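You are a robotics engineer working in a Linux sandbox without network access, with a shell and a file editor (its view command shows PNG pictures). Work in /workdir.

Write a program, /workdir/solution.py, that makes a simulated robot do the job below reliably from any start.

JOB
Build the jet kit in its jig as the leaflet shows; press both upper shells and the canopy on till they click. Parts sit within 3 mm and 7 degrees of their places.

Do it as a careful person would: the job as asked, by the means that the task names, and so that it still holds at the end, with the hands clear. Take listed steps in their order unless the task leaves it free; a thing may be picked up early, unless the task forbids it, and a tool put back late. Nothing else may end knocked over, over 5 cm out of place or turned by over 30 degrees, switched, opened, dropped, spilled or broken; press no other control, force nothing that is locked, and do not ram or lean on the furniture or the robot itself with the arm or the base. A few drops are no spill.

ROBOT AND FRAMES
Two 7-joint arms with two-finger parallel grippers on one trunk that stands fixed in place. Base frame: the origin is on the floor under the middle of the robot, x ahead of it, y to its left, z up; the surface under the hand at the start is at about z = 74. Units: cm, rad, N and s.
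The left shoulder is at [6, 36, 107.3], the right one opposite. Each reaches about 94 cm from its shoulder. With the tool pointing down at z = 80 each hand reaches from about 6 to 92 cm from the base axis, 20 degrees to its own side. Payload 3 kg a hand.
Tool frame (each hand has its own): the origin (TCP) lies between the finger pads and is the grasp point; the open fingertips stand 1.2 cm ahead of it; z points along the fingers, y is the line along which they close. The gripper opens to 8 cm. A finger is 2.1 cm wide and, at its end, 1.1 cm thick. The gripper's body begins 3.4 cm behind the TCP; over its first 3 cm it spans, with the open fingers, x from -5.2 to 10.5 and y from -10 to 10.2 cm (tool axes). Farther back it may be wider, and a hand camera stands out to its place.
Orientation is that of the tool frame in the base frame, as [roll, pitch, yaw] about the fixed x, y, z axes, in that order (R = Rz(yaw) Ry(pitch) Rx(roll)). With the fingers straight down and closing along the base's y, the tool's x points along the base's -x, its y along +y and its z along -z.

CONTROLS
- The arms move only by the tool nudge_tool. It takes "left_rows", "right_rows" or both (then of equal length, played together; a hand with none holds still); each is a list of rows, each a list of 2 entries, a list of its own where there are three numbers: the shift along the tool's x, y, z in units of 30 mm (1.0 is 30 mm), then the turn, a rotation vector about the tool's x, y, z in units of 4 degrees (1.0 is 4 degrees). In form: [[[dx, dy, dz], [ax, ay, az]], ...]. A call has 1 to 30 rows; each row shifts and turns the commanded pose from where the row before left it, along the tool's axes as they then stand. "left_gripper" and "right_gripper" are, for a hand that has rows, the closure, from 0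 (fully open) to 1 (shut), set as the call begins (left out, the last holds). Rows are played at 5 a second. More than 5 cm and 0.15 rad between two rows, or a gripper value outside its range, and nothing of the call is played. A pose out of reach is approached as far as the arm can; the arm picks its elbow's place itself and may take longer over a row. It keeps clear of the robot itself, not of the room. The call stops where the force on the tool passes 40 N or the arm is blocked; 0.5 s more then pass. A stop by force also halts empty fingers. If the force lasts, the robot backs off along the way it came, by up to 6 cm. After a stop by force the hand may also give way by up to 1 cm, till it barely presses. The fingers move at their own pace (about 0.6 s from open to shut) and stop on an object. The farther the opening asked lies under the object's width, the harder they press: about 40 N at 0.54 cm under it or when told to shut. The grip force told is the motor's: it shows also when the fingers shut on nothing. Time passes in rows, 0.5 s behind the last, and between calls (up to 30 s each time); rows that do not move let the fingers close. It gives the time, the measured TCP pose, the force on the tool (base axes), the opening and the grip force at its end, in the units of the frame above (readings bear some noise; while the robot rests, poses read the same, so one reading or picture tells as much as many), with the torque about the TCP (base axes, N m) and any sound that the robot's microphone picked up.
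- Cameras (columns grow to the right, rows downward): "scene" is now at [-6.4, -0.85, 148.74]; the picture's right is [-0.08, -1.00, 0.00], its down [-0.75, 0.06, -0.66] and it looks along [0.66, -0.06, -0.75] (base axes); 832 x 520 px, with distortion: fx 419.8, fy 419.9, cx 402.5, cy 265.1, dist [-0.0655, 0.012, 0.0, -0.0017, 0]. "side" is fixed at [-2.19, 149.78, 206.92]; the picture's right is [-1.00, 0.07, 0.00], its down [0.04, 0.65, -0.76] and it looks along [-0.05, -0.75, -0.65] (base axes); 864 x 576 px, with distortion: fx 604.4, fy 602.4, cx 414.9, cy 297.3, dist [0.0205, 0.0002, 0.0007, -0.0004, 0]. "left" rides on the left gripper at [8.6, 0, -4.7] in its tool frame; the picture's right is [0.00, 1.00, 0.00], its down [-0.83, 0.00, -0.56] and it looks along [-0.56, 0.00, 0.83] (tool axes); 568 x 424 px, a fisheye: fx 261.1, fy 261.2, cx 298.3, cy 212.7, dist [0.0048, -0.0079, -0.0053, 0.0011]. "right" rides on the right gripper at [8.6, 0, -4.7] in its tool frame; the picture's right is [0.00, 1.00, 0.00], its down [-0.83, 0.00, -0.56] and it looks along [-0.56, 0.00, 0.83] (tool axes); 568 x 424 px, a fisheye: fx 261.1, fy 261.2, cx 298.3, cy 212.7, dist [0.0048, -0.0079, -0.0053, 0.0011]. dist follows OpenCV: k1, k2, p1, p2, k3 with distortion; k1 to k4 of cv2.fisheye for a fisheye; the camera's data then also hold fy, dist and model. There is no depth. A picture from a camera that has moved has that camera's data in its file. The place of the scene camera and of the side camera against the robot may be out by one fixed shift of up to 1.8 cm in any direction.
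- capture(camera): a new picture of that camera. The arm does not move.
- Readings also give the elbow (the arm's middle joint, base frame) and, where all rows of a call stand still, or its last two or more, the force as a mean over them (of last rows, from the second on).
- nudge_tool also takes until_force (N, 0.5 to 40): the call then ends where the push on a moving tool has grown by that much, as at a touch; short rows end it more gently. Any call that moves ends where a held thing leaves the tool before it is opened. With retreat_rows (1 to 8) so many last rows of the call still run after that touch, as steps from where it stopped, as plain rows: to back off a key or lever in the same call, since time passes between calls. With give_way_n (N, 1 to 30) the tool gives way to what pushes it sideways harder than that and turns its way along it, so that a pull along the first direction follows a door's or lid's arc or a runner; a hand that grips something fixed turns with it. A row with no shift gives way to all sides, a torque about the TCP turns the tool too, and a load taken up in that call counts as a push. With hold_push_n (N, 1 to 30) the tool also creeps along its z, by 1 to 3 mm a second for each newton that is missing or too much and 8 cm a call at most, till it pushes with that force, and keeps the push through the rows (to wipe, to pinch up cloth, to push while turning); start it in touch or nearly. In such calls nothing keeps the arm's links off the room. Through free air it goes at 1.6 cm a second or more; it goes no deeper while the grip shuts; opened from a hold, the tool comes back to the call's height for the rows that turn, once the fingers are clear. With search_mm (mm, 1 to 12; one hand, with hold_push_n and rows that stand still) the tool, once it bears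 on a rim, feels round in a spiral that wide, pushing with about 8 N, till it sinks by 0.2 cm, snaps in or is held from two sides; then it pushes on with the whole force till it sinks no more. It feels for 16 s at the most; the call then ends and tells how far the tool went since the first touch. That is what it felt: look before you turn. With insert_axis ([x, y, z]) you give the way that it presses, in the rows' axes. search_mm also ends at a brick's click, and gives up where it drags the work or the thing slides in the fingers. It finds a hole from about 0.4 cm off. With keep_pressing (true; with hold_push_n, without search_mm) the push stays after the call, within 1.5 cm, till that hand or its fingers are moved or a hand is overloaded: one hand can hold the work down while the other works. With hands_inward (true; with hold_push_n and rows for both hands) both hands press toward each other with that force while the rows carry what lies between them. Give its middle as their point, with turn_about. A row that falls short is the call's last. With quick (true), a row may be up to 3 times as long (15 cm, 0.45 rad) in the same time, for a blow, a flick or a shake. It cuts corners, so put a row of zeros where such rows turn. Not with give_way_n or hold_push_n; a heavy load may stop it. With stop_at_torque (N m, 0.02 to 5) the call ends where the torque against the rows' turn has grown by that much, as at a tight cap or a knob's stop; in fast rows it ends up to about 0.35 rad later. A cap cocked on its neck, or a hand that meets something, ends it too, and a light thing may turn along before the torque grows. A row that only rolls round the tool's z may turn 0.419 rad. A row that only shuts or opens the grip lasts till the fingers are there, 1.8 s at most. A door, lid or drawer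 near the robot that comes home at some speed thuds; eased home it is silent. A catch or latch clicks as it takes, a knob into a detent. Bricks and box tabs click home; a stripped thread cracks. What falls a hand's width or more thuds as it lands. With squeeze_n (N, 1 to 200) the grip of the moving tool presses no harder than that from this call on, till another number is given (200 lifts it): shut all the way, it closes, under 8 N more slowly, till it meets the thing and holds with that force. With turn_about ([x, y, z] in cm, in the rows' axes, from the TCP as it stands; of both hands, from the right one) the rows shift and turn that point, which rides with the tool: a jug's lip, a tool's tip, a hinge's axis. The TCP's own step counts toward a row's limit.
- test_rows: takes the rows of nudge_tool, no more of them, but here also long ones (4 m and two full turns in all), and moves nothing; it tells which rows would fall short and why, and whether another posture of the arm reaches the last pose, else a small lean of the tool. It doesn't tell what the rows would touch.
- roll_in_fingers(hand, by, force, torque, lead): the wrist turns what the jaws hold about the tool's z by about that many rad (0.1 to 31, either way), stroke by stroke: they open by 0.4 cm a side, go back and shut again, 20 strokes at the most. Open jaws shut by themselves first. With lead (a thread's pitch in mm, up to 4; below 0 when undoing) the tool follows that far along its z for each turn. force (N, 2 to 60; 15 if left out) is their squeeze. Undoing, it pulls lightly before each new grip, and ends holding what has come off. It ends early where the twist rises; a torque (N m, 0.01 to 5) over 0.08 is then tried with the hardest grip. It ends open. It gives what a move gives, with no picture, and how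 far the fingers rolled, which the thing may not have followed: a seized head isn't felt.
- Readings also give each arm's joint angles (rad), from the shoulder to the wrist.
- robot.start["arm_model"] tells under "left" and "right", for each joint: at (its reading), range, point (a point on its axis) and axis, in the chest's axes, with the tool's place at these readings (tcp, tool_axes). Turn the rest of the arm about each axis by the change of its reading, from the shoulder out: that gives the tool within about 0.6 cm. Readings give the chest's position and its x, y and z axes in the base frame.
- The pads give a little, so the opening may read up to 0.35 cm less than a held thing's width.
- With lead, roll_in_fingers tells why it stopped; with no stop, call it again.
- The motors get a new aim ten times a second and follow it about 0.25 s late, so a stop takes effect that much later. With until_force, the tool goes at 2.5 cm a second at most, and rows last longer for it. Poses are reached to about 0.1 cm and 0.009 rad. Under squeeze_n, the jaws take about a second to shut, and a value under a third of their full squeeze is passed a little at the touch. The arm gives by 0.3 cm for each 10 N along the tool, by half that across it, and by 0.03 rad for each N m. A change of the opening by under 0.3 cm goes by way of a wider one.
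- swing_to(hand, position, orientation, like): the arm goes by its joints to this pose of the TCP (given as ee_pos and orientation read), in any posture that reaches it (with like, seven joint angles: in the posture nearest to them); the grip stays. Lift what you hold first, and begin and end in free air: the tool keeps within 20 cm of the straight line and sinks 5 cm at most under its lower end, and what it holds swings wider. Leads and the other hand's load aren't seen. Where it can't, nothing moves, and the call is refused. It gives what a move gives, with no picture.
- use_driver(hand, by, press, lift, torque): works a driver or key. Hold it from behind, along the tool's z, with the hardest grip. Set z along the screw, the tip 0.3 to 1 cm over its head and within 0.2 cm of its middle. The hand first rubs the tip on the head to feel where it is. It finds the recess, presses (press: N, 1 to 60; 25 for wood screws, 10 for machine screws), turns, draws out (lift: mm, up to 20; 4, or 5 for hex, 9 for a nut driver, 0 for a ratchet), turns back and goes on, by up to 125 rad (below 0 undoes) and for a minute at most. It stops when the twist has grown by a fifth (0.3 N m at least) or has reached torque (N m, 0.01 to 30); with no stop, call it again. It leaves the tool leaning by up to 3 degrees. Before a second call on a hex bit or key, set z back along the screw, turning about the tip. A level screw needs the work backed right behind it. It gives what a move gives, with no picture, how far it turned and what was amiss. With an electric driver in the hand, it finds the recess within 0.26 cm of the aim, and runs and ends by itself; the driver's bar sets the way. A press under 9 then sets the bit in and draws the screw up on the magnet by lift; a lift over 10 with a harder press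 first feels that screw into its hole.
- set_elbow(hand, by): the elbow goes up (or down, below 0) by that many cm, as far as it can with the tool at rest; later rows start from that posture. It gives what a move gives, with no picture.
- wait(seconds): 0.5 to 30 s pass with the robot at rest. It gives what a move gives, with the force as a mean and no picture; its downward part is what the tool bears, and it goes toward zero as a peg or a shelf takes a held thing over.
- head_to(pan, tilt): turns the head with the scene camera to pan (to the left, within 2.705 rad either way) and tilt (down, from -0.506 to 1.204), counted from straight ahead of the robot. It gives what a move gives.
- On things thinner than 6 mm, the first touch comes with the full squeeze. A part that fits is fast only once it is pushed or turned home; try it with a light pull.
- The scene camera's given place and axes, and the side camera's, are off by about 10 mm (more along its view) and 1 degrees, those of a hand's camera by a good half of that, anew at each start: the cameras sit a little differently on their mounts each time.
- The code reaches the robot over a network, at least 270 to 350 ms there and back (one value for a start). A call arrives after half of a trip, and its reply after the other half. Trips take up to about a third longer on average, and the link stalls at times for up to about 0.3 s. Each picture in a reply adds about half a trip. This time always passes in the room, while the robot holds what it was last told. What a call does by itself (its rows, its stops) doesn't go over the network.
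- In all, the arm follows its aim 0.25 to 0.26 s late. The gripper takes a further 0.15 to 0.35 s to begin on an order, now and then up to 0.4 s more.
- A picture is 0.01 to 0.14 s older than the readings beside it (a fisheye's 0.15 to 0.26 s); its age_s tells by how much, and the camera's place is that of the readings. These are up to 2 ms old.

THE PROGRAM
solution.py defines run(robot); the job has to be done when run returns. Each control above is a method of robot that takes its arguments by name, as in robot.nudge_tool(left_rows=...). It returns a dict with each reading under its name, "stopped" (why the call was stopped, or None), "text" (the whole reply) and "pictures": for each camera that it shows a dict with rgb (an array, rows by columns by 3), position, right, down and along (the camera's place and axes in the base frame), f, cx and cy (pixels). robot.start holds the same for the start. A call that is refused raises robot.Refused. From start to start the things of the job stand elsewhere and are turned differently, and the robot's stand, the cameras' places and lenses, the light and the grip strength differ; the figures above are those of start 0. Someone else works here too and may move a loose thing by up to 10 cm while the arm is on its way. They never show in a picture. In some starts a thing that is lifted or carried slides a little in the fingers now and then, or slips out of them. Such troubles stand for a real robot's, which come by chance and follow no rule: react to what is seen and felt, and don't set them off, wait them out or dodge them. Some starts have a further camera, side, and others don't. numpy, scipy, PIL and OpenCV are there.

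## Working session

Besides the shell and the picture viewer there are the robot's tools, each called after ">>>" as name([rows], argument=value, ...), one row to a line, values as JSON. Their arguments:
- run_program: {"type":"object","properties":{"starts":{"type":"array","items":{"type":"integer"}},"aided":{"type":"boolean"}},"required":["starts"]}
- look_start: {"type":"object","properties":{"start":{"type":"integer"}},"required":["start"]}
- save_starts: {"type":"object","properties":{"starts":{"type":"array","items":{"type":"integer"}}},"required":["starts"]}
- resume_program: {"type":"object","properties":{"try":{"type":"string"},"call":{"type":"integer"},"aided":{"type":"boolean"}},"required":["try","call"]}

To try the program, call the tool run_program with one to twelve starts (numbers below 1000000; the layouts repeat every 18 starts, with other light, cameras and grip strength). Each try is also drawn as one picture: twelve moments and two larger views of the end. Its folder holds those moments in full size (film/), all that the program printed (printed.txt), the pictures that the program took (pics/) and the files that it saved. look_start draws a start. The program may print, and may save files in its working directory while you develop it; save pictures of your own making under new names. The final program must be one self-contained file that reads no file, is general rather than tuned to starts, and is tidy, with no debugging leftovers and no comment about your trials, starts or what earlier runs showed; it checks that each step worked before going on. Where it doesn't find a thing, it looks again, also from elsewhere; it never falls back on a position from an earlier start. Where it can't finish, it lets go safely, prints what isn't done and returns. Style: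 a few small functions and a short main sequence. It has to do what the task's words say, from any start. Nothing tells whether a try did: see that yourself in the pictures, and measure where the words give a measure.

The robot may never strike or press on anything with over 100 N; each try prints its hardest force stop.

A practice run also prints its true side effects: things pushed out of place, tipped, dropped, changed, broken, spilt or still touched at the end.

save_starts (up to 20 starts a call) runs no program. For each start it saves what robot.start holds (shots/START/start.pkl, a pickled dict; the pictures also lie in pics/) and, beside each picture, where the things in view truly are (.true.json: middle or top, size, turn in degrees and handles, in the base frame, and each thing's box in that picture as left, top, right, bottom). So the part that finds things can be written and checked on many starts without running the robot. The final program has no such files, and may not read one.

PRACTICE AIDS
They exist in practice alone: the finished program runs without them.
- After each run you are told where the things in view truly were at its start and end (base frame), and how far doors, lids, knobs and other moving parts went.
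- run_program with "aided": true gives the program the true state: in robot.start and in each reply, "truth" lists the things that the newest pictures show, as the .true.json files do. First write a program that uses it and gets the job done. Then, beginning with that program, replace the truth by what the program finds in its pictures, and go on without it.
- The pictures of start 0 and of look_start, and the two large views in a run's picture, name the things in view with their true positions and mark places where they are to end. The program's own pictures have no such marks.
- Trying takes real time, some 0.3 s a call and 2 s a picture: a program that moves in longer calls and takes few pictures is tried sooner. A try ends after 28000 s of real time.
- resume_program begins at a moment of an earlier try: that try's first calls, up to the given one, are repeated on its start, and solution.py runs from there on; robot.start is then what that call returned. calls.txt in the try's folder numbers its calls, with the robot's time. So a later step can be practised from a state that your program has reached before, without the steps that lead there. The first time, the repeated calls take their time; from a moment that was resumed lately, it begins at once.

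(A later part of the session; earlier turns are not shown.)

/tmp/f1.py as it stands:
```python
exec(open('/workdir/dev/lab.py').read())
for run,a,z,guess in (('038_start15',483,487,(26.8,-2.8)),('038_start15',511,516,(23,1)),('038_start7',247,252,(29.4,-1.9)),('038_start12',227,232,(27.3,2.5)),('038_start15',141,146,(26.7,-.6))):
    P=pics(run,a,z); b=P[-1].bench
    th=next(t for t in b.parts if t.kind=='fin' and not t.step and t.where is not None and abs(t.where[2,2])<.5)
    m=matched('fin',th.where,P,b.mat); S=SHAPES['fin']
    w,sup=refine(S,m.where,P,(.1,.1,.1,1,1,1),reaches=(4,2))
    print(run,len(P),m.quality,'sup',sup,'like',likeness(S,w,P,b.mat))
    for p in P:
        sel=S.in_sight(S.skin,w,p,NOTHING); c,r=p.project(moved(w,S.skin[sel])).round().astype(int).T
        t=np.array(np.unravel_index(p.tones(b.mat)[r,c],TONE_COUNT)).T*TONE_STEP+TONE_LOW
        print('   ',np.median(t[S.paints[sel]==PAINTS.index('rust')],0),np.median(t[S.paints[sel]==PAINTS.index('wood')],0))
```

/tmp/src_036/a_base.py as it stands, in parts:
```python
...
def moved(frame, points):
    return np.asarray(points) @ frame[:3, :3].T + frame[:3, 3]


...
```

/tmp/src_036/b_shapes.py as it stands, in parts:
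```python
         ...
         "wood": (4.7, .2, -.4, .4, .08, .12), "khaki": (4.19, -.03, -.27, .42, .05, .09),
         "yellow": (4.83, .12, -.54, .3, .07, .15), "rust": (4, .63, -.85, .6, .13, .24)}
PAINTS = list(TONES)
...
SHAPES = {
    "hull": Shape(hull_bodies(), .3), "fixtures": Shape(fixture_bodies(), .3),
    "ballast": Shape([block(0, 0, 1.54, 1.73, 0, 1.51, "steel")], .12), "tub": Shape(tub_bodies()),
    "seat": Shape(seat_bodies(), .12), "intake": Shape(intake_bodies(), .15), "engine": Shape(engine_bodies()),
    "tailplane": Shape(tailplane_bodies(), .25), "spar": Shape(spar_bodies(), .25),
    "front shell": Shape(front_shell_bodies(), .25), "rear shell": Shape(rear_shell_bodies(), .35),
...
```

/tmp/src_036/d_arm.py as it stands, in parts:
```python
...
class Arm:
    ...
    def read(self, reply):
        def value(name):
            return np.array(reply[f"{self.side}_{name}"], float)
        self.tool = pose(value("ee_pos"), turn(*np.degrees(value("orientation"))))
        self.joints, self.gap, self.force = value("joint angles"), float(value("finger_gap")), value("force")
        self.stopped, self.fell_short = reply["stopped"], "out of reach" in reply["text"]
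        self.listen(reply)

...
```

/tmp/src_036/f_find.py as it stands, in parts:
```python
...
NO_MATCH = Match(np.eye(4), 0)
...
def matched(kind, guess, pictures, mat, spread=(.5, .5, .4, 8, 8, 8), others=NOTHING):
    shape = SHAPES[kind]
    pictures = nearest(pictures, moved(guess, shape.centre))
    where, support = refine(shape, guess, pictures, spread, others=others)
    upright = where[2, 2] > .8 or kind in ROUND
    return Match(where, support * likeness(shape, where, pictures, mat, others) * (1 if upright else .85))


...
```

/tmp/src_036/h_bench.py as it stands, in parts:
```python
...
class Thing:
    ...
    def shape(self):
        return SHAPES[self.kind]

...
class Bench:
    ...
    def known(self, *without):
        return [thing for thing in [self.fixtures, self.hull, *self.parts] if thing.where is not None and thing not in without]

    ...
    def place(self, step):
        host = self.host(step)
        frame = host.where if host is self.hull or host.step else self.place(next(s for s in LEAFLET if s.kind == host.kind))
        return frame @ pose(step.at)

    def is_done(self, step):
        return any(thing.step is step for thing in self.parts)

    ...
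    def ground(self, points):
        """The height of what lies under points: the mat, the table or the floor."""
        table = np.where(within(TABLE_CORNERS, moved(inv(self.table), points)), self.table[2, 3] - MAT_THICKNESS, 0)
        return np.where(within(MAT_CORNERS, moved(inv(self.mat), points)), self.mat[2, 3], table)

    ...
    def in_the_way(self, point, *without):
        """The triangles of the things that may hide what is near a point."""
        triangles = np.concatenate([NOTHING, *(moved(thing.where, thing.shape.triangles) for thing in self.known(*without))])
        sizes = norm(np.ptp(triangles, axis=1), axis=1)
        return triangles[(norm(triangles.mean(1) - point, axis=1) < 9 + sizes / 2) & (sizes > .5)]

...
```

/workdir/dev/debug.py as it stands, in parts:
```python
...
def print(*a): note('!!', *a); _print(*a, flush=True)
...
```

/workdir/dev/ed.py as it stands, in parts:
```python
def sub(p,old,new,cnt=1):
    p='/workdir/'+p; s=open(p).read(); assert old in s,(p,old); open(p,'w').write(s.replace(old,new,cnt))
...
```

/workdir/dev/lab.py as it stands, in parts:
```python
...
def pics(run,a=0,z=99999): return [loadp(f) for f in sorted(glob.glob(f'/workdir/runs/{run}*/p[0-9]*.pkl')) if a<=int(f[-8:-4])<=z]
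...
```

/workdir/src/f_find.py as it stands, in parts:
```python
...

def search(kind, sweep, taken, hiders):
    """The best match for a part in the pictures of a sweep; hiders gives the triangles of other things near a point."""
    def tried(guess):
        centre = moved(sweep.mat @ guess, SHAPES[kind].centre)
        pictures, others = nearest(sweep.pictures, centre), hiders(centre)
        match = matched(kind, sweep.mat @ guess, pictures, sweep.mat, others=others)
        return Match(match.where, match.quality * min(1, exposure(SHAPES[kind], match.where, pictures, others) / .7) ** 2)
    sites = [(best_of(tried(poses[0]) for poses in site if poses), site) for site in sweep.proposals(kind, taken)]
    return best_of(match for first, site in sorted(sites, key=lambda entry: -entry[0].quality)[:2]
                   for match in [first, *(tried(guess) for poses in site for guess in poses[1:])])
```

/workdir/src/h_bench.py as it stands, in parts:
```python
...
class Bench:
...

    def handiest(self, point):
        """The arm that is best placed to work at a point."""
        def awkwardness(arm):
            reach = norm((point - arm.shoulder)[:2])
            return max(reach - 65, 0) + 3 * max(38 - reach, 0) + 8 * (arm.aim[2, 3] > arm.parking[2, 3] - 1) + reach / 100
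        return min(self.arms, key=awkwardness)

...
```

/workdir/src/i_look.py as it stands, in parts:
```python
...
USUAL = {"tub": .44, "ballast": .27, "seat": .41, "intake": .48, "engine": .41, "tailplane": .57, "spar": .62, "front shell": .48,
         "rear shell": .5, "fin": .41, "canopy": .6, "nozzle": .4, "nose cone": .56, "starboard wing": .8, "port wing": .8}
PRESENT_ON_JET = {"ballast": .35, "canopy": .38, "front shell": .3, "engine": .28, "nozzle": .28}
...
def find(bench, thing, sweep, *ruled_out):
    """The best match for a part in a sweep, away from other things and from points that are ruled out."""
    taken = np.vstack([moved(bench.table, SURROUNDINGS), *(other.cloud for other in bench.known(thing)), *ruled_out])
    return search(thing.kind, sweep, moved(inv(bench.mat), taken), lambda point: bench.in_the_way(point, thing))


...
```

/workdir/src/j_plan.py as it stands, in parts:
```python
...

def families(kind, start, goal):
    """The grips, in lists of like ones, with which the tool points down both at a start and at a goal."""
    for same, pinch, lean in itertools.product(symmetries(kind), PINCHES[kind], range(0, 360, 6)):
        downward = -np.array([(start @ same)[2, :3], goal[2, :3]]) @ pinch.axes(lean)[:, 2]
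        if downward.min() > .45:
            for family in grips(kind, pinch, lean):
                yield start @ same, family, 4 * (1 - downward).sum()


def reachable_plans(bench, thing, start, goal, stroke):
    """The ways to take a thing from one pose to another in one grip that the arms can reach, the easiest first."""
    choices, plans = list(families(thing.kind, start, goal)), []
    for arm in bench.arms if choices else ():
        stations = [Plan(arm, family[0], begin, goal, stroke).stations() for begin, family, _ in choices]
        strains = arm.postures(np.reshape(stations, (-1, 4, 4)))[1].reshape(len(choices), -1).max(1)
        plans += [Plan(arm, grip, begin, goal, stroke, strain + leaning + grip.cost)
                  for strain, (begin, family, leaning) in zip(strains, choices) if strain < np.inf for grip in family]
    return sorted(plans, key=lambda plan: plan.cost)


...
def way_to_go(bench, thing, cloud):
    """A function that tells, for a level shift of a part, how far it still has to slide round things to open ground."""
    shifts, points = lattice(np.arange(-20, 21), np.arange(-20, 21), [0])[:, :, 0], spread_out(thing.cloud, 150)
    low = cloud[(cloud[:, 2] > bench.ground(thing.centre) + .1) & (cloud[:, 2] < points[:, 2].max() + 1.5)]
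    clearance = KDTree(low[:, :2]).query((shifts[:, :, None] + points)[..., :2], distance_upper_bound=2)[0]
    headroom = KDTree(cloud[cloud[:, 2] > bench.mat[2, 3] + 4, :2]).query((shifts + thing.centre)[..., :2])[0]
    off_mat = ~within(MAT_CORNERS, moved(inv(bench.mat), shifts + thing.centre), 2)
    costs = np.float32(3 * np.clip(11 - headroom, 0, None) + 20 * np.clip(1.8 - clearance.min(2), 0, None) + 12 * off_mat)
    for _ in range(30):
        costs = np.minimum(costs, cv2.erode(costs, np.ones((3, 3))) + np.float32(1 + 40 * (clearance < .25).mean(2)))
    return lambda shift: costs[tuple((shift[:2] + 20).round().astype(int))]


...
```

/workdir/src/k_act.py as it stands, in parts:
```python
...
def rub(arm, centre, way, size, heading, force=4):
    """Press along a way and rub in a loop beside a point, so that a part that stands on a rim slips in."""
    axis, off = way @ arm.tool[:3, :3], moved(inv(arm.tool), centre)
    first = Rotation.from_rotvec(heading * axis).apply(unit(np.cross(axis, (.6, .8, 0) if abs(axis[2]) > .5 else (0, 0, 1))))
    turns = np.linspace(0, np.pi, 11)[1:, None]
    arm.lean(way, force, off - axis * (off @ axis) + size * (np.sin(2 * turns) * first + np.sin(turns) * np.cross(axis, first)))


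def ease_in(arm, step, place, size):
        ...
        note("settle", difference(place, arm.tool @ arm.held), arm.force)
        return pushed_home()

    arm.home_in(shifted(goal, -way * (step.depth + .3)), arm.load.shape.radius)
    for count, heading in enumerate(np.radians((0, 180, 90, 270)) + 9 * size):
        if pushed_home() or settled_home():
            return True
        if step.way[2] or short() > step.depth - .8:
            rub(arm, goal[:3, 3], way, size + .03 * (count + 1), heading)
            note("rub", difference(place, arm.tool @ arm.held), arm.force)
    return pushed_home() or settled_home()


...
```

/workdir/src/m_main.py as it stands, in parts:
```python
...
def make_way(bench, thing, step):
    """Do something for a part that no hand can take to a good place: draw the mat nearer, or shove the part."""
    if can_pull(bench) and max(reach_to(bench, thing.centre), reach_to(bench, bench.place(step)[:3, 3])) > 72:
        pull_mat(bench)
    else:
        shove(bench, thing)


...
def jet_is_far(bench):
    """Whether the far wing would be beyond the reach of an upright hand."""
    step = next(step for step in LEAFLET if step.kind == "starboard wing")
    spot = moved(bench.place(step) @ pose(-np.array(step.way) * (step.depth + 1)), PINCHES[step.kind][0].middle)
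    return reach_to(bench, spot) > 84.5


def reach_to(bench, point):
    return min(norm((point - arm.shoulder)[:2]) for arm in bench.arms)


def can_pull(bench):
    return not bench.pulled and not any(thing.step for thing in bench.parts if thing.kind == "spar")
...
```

```bash
cd /workdir; grep -vE "review|inhand|located|misfit|wide|rub|settle|found|track|held" runs/038_start0/notes.txt | cut -c1-230 | sed -n '1,130p'; cat src/d_arm.py
```

```text
44 mat [65.52, 0.03, 75.0] [0.01 -0.01 -0.04|0.0 0.0 0.0] missing []
50 close tub q0.31
64 close tub q0.35
64 FLIP left w5.5 tcp[-0.  -0.   1.8] lean0/90 c2.8 from[ 14.3 -18.9  -1. ] right w2.6 tcp[ 0.   0.  -0.5] lean0/0 c1.1 from[  1.1 -13.   14.1]
70 !! Trying again, as the fingers met something on their way round the tub.
82 close tub q0.29
96 close tub q0.30
102 close tub q0.28
108 close tub q0.29
108 FLIP left w5.5 tcp[-0.  -0.   1.8] lean0/90 c2.8 from[ 14.3 -19.   -1. ] right w2.6 tcp[ 0.   0.  -0.5] lean0/0 c1.1 from[  1.1 -13.   14.1]
119 gap tub -0.12 (-0.3 -0.3 0.5) [0.02 0.01 -0.00|-0.4 -0.1 0.0]
127 meet 0.53 [-0.03 0.07 -0.10|0.4 -0.3 -0.4]
137 gap tub -0.06 (-1.9 0.0 0.0) [-0.01 -0.03 0.02|0.0 -0.1 0.1]
150 --- 0 tub
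164 close tub q0.39
164 via tub left w5.9 tcp[ 0.   -0.52  0.  ] lean30/48 c15.8 from[  1.1 -12.9   2.1]
177 gap tub 0.01 (0.5 0.5 0.5) [0.00 0.07 0.08|-0.1 0.4 -0.4]
194 close tub q0.31
208 close tub q0.29
208 via tub right w5.5 tcp[-0.   -1.19  2.16] lean30/60 c10.4 from[  0.2 -12.9   1.3]
220 gap tub -0.15 (0.3 0.1 0.0) [-0.01 -0.08 0.02|0.0 0.2 -0.4]
237 close tub q0.36
237 plan right w2.6 tcp[-0.   0.   2.1] lean0/0 c1.1 from[ -8.  -13.9   0. ]
246 gap tub -0.09 (-0.3 0.2 -0.6) [-0.02 0.01 0.04|-0.1 -0.0 -0.1]
256 touch tub [-0.04 -0.04 0.29|0.4 0.1 0.1] (-0.1 -0.1 -0.3)
258 touch tub [-0.02 -0.00 0.05|0.4 0.1 0.1] (0.3 -0.5 0.4)
266 sits tub q0.38 q0.38 [0.04 0.02 0.01|0.4 -0.5 0.0]
266 => OK tub TRUE[ 0.   -0.02 -0.06] dyaw0 tilt0/0 cpu158 real554
274 close intake q0.49
274 FLIP left w1.5 tcp[-0.26  0.    2.4 ] lean12/90 c1.1 from[-16.5  -1.5   0. ] right w1.5 tcp[ 0.19  0.   -0.56] lean4/4 c1.5 from[ -0.1 -10.8  14.3]
287 gap intake -0.13 (0.4 1.2 -0.1) [-0.02 -0.02 -0.01|0.2 0.1 -0.3]
295 meet 0.59 [-0.08 -0.09 -0.11|-2.4 -0.8 1.3]
304 gap intake -0.05 (-1.5 -1.0 0.6) [-0.05 -0.02 0.02|0.2 0.0 -0.5]
316 --- 4 intake
322 close intake q0.44
322 plan right w4.5 tcp[-0.44  0.    2.78] lean0/0 c2.1 from[-7.  -8.2 -0. ]
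333 gap intake -0.13 (-0.1 1.1 0.3) [0.03 0.02 0.02|-0.2 0.1 -0.4]
343 touch intake [-0.04 0.07 -0.02|-0.3 -0.0 -0.3] (0.1 1.0 0.6)
351 sits intake q0.42 q0.44 [-0.09 0.04 -0.04|0.8 0.8 -1.0]
351 => OK intake TRUE[-0.04  0.03 -0.07] dyaw-1 tilt0/0 cpu175 real667
351 --- 6 engine
357 close engine q0.34
357 plan right w6.6 tcp[-0.  -0.   1.1] lean0/0 c2.2 from[ 11.2 -11.    1. ]
368 gap engine -0.15 (0.1 -0.2 0.1) [0.01 0.00 -0.00|0.4 0.0 0.0]
373 DROP engine 4/9 (11.1 1.7 5.9) 0.02
373 !! Trying again, as I let go.
393 close engine q0.09
407 close engine q0.11
413 close engine q0.35
425 close engine q0.36
425 plan right w6.6 tcp[-0.  -0.   1.1] lean0/0 c2.9 from[10.9 -1.6  3.6]
436 gap engine -0.15 (-0.1 -0.7 -0.6) [-0.01 -0.01 -0.01|0.4 0.4 -0.1]
443 touch engine [0.04 0.04 0.01|0.0 0.1 0.2] (0.3 0.8 0.0)
451 sits engine q0.35 q0.38 [0.00 -0.04 -0.02|-10.9 -0.4 0.6]
451 => OK engine TRUE[-0.   -0.05  0.02] dyaw-131 tilt90/0 cpu193 real779
459 close tailplane q0.59
459 NOFLIP
459 --- 8 tailplane
467 close rear shell q0.41
477 gap rear shell -0.19 (-0.7 -0.5 0.2) [0.05 -0.04 -0.00|0.1 0.3 0.1]
480 !! Trying again, as the right hand did not get through.
498 close rear shell q0.47
506 close tailplane q0.59
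506 plan left w2.4 tcp[-0.11  0.    2.49] lean6/6 c1.5 from[-36.5   7.7   0. ]
515 gap tailplane -0.11 (-1.0 -0.8 0.5) [-0.00 0.01 -0.01|-0.1 -0.4 -0.0]
525 touch tailplane [0.03 -0.05 0.02|0.1 0.2 -0.2] (0.6 0.4 0.6)
535 sits tailplane q0.58 q0.59 [0.02 -0.03 0.02|0.0 -0.4 -0.3]
535 => OK tailplane TRUE[ 0.03 -0.03  0.01] dyaw0 tilt0/0 cpu221 real895
543 close spar q0.66
543 NOFLIP
543 --- 9 spar
550 close rear shell q0.54
561 gap rear shell -0.18 (0.6 0.2 -0.9) [0.02 -0.03 0.06|0.0 0.2 0.4]
578 close spar q0.71
578 plan left w2.8 tcp[-0.   0.   2.9] lean0/0 c1.2 from[-22.    7.2  -0. ]
588 gap spar -0.12 (0.1 -0.1 0.6) [0.05 -0.01 0.01|-0.2 0.2 0.0]
596 touch spar [-0.12 -0.07 0.44|-0.2 -0.1 -0.1] (1.1 -0.2 -0.1)
598 touch spar [-0.04 -0.00 -0.02|-0.2 0.0 0.0] (0.0 -0.3 0.4)
606 sits spar q0.59 q0.59 [-0.05 -0.03 -0.02|-0.0 -0.2 0.0]
606 => OK spar TRUE[-0.06 -0.04  0.03] dyaw0 tilt0/0 cpu244 real996
620 sits tub q0.48 q0.48 [0.07 -0.03 -0.00|-0.9 0.2 0.1]
620 sits intake q0.58 q0.59 [0.02 -0.06 -0.02|-1.2 -0.0 -0.3]
620 sits engine q0.37 q0.37 [0.00 0.01 -0.04|2.2 -0.6 -0.5]
620 sits tailplane q0.57 q0.57 [0.03 -0.04 0.02|0.0 -0.2 -0.4]
620 sits spar q0.51 q0.52 [-0.02 -0.05 -0.02|0.0 0.5 -0.1]
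620 !! Stopped, as dev stop. Not fitted: ballast, seat, seat, intake, engine, front shell, rear shell, fin, fin, canopy, nozzle, nozzle, nose cone, starboard wing, port wing.
622 end rss444 pics168 cpu249 real1020


# ---------------------------------------------------------------- arms

STILL = [[0, 0, 0], [0, 0, 0]]
FULL_OPENING = 8.0
PALM = np.array([((-2.1, -10.2, -11), (2.1, 10.2, -3.4)), ((-5.3, -1.6, -11), (0, 1.6, -4.4)),
                 ((0, -1.5, -8.5), (11, 1.5, -4.8)), ((-4.4, -4.4, -24), (4.4, 4.4, -9))])


class Arm:
    """One arm with its gripper and its hand camera."""

    def __init__(self, robot, side, sounds):
        self.robot, self.side, self.sounds = robot, side, sounds
        self.model = {key: np.array(value, float) for key, value in robot.start["arm_model"][side].items()}
        self.chest = pose(robot.start["chest position"], np.transpose(robot.start["chest axes"]))
        self.shoulder = moved(self.chest, self.model["point"][0])
        self.parking = pose(self.shoulder + (36, 0, 30), turn(y=150))
        self.load = self.held = self.imprint = self.plan = None
        self.mishaps = []
        self.read(robot.start)
        self.aim = self.tool
        self.given_mount = inv(self.tool) @ given_camera(robot.start["pictures"][side])
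        self.mount = self.given_mount

    def read(self, reply):
        def value(name):
            return np.array(reply[f"{self.side}_{name}"], float)
        self.tool = pose(value("ee_pos"), turn(*np.degrees(value("orientation"))))
        self.joints, self.gap, self.force = value("joint angles"), float(value("finger_gap")), value("force")
        self.stopped, self.fell_short = reply["stopped"], "out of reach" in reply["text"]
        self.listen(reply)

    def listen(self, reply):
        """Note the snap of a latch that takes and the pop of one that lets go."""
        for line in reply["text"].splitlines():
            self.sounds += re.findall("snap|pop", line) if line.startswith("heard") else []

    def chain(self, joints):
        """Tool poses, joint points and joint axes for rows of joint angles."""
        frames, points, axes = np.tile(self.chest, (len(joints), 1, 1)), [], []
        for axis, point, angle in zip(unit(self.model["axis"]), self.model["point"], (joints - self.model["at"]).T):
            points.append(frames[:, :3] @ np.r_[point, 1])
            axes.append(frames[:, :3, :3] @ axis)
            step = np.tile(np.eye(4), (len(joints), 1, 1))
            step[:, :3, :3] = Rotation.from_rotvec(angle[:, None] * axis).as_matrix()
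            step[:, :3, 3] = point - step[:, :3, :3] @ point
            frames = frames @ step
        return frames @ pose(self.model["tcp"], self.model["tool_axes"].T), np.stack(points, 1), np.stack(axes, 1)

    def postures(self, tools):
        """Elbow-up joint angles for tool poses, and how strained each is (infinite if out of reach)."""
        tools = np.array(tools)
        low, high = self.model["range"].T + [[.15], [-.15]]
        low[3] = .7
        out = tools[:, :3, 3] - 21 * tools[:, :3, 2] - self.shoulder
        joints = np.tile([0, .4, 0, 1.7, 0, 1, (low[6] + high[6]) / 2], (len(tools), 1))
        joints[:, 0] = np.arctan2(out[:, 1], out[:, 0]) * self.model["axis"][0, 2]
        now, _, axes = self.chain(joints)
        joints[:, 6] += dot(axes[:, 6], Rotation.from_matrix(tools[:, :3, :3] @ now[:, :3, :3].mT).as_rotvec())
        for damping in np.geomspace(100, .01, 14):
            upright = np.diag([0, 0, .02, 0, .002, 0, 0]) * (damping > .05)
            joints = np.clip(joints, low, high)
            now, points, axes = self.chain(joints)
            error = np.c_[tools[:, :3, 3] - now[:, :3, 3],
                          30 * Rotation.from_matrix(tools[:, :3, :3] @ now[:, :3, :3].mT).as_rotvec()]
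            slope = np.concatenate([np.cross(axes, now[:, None, :3, 3] - points), 30 * axes], 2)
            step = np.linalg.solve(slope @ slope.mT + upright + damping * np.eye(7),
                                   slope @ error[..., None] - (joints @ upright)[..., None])[..., 0]
            joints = joints + np.clip(step, -.4, .4)
        room = np.minimum(joints - low, high - joints)
        strain = (np.clip(1 - room / .4, 0, None) ** 2).sum(1) + .3 * joints[:, 2] ** 2
        for tool in self.mishaps:
            strain += 1.5 * ((norm((tools - tool)[:, :3, 3], axis=1) < 7) & (norm((tools - tool)[:, :3, :3], axis=(1, 2)) < .6))
        return joints, np.where((norm(error, axis=1) < .05) & (room.min(1) > -.01) & self.off_robot(tools), strain, np.inf)

    def off_robot(self, tools):
        """For which tool poses the hand keeps off the robot's platform and the columns under its shoulders."""
        frames, shoulder = inv(self.chest) @ tools, self.model["point"][0]
        x, y, z = np.moveaxis(frames[:, :3, :3] @ box_corners(PALM).reshape(-1, 3).T + frames[:, :3, 3:], 1, 0)
        return ~((x < 22) & (z < -30) | (np.hypot(x - shoulder[0], np.abs(y) - abs(shoulder[1])) < 14) & (z < 12)).any(1)

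    def play(self, rows, opening=None, **options):
        if opening is not None:
            options[f"{self.side}_gripper"] = float(np.clip(1 - opening / FULL_OPENING, 0, 1))
        self.read(self.robot.nudge_tool(**{f"{self.side}_rows": rows}, **options))

    def follow(self, path, rest=1, **options):
        """Take the tool through these poses, a row each; False if it was stopped or fell short on the way."""
        path = path or [self.aim]
        steps = [difference(a, b) for a, b in zip([self.aim] + path, path)]
        rows = [[(step[:3] / 3).tolist(), (np.degrees(step[3:]) / 4).tolist()] for step in steps] + [STILL] * rest
        for first in range(0, len(rows), 30):
            self.play(rows[first:first + 30], **options)
            if self.stopped or self.fell_short:
                self.aim = self.tool
                return False
        self.aim = path[-1]
        return True

    def glide(self, target, stride=4.0, **options):
        step = difference(self.aim, target)
        count = int(max(norm(step[:3]) / stride, norm(step[3:]) / .13)) + 1
        return self.follow(between(self.aim, target, count), **options)

    def home_in(self, target, radius=0.0):
        """Take the tool to a pose close by; work off what the joints fall short, and the drift of a long way."""
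        self.glide(target, stride=1.5)
        for _ in range(4):
            error = difference(self.tool, target)
            if self.stopped or norm(error[:3]) + radius * norm(error[3:]) < .05 + .004 * radius or norm(error[:3]) > 1.5:
                break
            if norm(error[:3]) > .25:
                self.aim = pose(self.tool[:3, 3], self.aim[:3, :3])
            self.follow([self.aim @ twist(error)])
        if self.stopped or norm(difference(self.tool, target)[:3]) > .4:
            raise Trouble(f"the {self.side} hand cannot get to its place")

    def feel(self, shift, force, stride=.15):
        """Move by a shift till something resists with that force; True if something did."""
        self.glide(shifted(self.aim, shift), stride, rest=0, until_force=force)
        return bool(self.stopped)

    def lean(self, way, force, shifts, **options):
        """Keep pressing along a way while the tool goes through some shifts in its own axes."""
        self.follow([self.aim @ pose(shift) for shift in shifts], rest=0, hold_push_n=force,
                    insert_axis=(way @ self.tool[:3, :3]).tolist(), **options)
        self.aim = self.tool

    def set_fingers(self, opening, **options):
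        self.play([STILL] * 3, opening, **options)

    def swing(self, target):
        """Go by the joints to a pose in free air."""
        (joints,), _ = self.postures([target])
        try:
            self.read(self.robot.swing_to(hand=self.side, position=target[:3, 3].tolist(), like=joints.tolist(),
                                          orientation=Rotation.from_matrix(target[:3, :3]).as_euler("xyz").tolist()))
        except self.robot.Refused:
            return False
        arrived = not self.stopped and norm((target - self.tool)[:3, 3]) < .7
        self.aim = target if arrived else self.tool
        return arrived

    def picture(self):
        reply = self.robot.capture(camera=self.side)
        self.listen(reply)
        return Picture(reply["pictures"][self.side], self)
```

```bash
cd /workdir; cp -r src /tmp/src_038; cat > /tmp/e1.py <<'E'
exec(open('/workdir/dev/ed.py').read())
sub('src/b_shapes.py','"rust": (4, .63, -.85, .6, .13, .24)','"rust": (4.4, .59, -.7, .6, .11, .2)')
sub('src/f_find.py','''def search(kind, sweep, taken, hiders):
    """The best match for a part in the pictures of a sweep; hiders gives the triangles of other things near a point."""''',
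'''def search(kind, sweep, taken, hiders, twins):
    """The best match for a part in a sweep, other than the poses of its twins; hiders gives the triangles near a point."""''')
sub('src/f_find.py','''        match = matched(kind, sweep.mat @ guess, pictures, sweep.mat, others=others)
''','''        match = matched(kind, sweep.mat @ guess, pictures, sweep.mat, others=others)
        if any(norm(moved(match.where - twin, SHAPES[kind].centre)) < .9 for twin in twins):
            return NO_MATCH
''')
sub('src/i_look.py','''    return search(thing.kind, sweep, moved(inv(bench.mat), taken), lambda point: bench.in_the_way(point, thing))''',
'''    twins = [other.where for other in bench.known(thing) if other.kind == thing.kind]
    return search(thing.kind, sweep, moved(inv(bench.mat), taken), lambda point: bench.in_the_way(point, thing), twins)''')
sub('src/j_plan.py','''def families(kind, start, goal):
    """The grips, in lists of like ones, with which the tool points down both at a start and at a goal."""''',
'''def families(kind, start, goal, plumb):
    """The grips, in lists of like ones, with which the tool points down at a goal and at a start, there nearly plumb if need be."""''')
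sub('src/j_plan.py','if downward.min() > .45:','if downward.min() > .45 and (downward[0] > .98 or not plumb):')
sub('src/j_plan.py','''    choices, plans = list(families(thing.kind, start, goal)), []
''','''    top = moved(start, thing.shape.corners)[:, 2].max() - bench.ground(start[:3, 3])
    choices, plans = list(families(thing.kind, start, goal, thing.kind in THIN and top < 1.2)), []
''')
sub('src/j_plan.py','''    costs = np.float32(3 * np.clip(11 - headroom, 0, None) + 20 * np.clip(1.8 - clearance.min(2), 0, None) + 12 * off_mat)
''','''    too_far = np.clip(bench.reach_to(shifts + thing.centre) - 77, 0, None)
    costs = np.float32(3 * np.clip(11 - headroom, 0, None) + 20 * np.clip(1.8 - clearance.min(2), 0, None) + 12 * off_mat + 6 * too_far)
''')
sub('src/h_bench.py','''    def handiest(self, point):''','''    def reach_to(self, points):
        """How far points are from the nearer shoulder, seen from above."""
        return np.min([norm((points - arm.shoulder)[..., :2], axis=-1) for arm in self.arms], axis=0)

    def handiest(self, point):''')
sub('src/m_main.py','''def reach_to(bench, point):
    return min(norm((point - arm.shoulder)[:2]) for arm in bench.arms)


''','')
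sub('src/m_main.py','max(reach_to(bench, thing.centre), reach_to(bench, bench.place(step)[:3, 3])) > 72','max(bench.reach_to(thing.centre), bench.reach_to(bench.place(step)[:3, 3])) > 72')
sub('src/m_main.py','reach_to(bench, spot)','bench.reach_to(spot)')
sub('src/k_act.py','''            rub(arm, goal[:3, 3], way, size + .03 * (count + 1), heading)
''','''            rub(arm, goal[:3, 3], way, size + .03 * (count + 1), heading)
            enough = max(enough, min(.35, .4 * step.depth))
''')
E
python3 /tmp/e1.py; OMP_NUM_THREADS=1 python3 /tmp/f1.py | grep 038; cat > /tmp/f3.py <<'E'
exec(open('/workdir/dev/lab.py').read())
import re
for run in sorted(glob.glob('/workdir/runs/035_*'))+sorted(glob.glob('/workdir/runs/036_*')):
    L=open(run+'/notes.txt').read().splitlines(); run=os.path.basename(run); out=[]
    for l in L:
        m=re.match(r'(\d+) (close|sits) fin q([\d.]+)',l)
        if m and float(m[3])>.15 and len(out)<4:
            n=int(m[1]); P=pics(run,n-5,n)[-3:]
            if len(P)<2: continue
            b=P[-1].bench
            c=np.mean([p.eye for p in P],0)
            if m[2]=='sits':
                w=min([b.place(s) for s in LEAFLET[12:14] if not b.is_done(s)],key=lambda w:norm((w[:3,3]-c)[:2])); t=None
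            else:
                t=min([t for t in b.parts if t.kind=='fin' and not t.step and t.where is not None],key=lambda t:norm((t.centre-c)[:2])); w=t.where
            q=matched('fin',w,P,b.mat,others=b.in_the_way(w[:3,3],t)).quality
            out.append(f'{m[2]} {m[3]}>{q:.2f}')
    print(run,out)
E
OMP_NUM_THREADS=1 python3 /tmp/f3.py
```

```text
038_start15 3 0.31037362606360525 sup 0.5499570376812986 like 0.6593140065709473
038_start15 3 0.3063543867014229 sup 0.5744699417540935 like 0.6299931136273
038_start7 3 0.28070703008104697 sup 0.6470934273127904 like 0.5124218808682974
038_start12 3 0.3253888722431545 sup 0.5762566203774759 like 0.671120904819262
038_start15 3 0.37650188028907555 sup 0.6047505017794509 like 0.730358792220054
035_start100 ['close 0.43>0.39', 'sits 0.34>0.45', 'close 0.46>0.45', 'sits 0.39>0.42']
035_start103 ['close 0.43>0.39', 'sits 0.31>0.37', 'close 0.45>0.41', 'sits 0.34>0.42']
035_start104 ['close 0.39>0.36', 'sits 0.36>0.37', 'close 0.42>0.38', 'sits 0.38>0.37']
035_start91 ['close 0.37>0.34', 'sits 0.33>0.34', 'close 0.40>0.35', 'sits 0.37>0.38']
035_start92 ['close 0.38>0.33', 'sits 0.38>0.44', 'close 0.40>0.35', 'sits 0.39>0.47']
035_start94 ['close 0.42>0.39', 'sits 0.32>0.33', 'close 0.40>0.41', 'sits 0.32>0.37']
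035_start95 ['close 0.41>0.36', 'sits 0.43>0.45', 'close 0.44>0.40', 'close 0.32>0.30']
035_start99 ['close 0.45>0.40', 'sits 0.41>0.49', 'close 0.46>0.41', 'sits 0.46>0.51']
036_start108 []
036_start110 []
036_start111 ['close 0.40>0.41', 'close 0.29>0.37', 'close 0.28>0.37', 'close 0.28>0.36']
036_start113 ['close 0.35>0.34', 'close 0.24>0.32', 'close 0.24>0.31', 'close 0.24>0.31']
036_start114 []
036_start116 []
036_start119 ['close 0.34>0.29', 'close 0.26>0.31', 'close 0.26>0.33', 'close 0.29>0.35']
036_start123 ['close 0.39>0.41', 'close 0.24>0.34', 'close 0.26>0.34', 'close 0.26>0.33']
```

```bash
cd /workdir; sed -i 's/"fin": .41/"fin": .38/' src/i_look.py; ./mk.sh; echo 'DROPSETUP = "SKIP, STOP_AT, TODROP = [*range(9), 10, 14, 15, 16, 17], 99, {12 + START % 2, 18 + START // 2 % 2}"' >> solution.py; cat dev/drops.py >> solution.py; python3 -c "import ast;ast.parse(open('solution.py').read())"; cat mk.sh
```

```text
#!/bin/bash
# mk.sh [stop_at] [resume.pkl]
cd /workdir; cat src/[a-z]_*.py dev/debug.py > solution.py; echo "STOP_AT, RESUME = ${1:-99}, '${2:-}'" >> solution.py; python3 -c "import ast;ast.parse(open('solution.py').read())"
```

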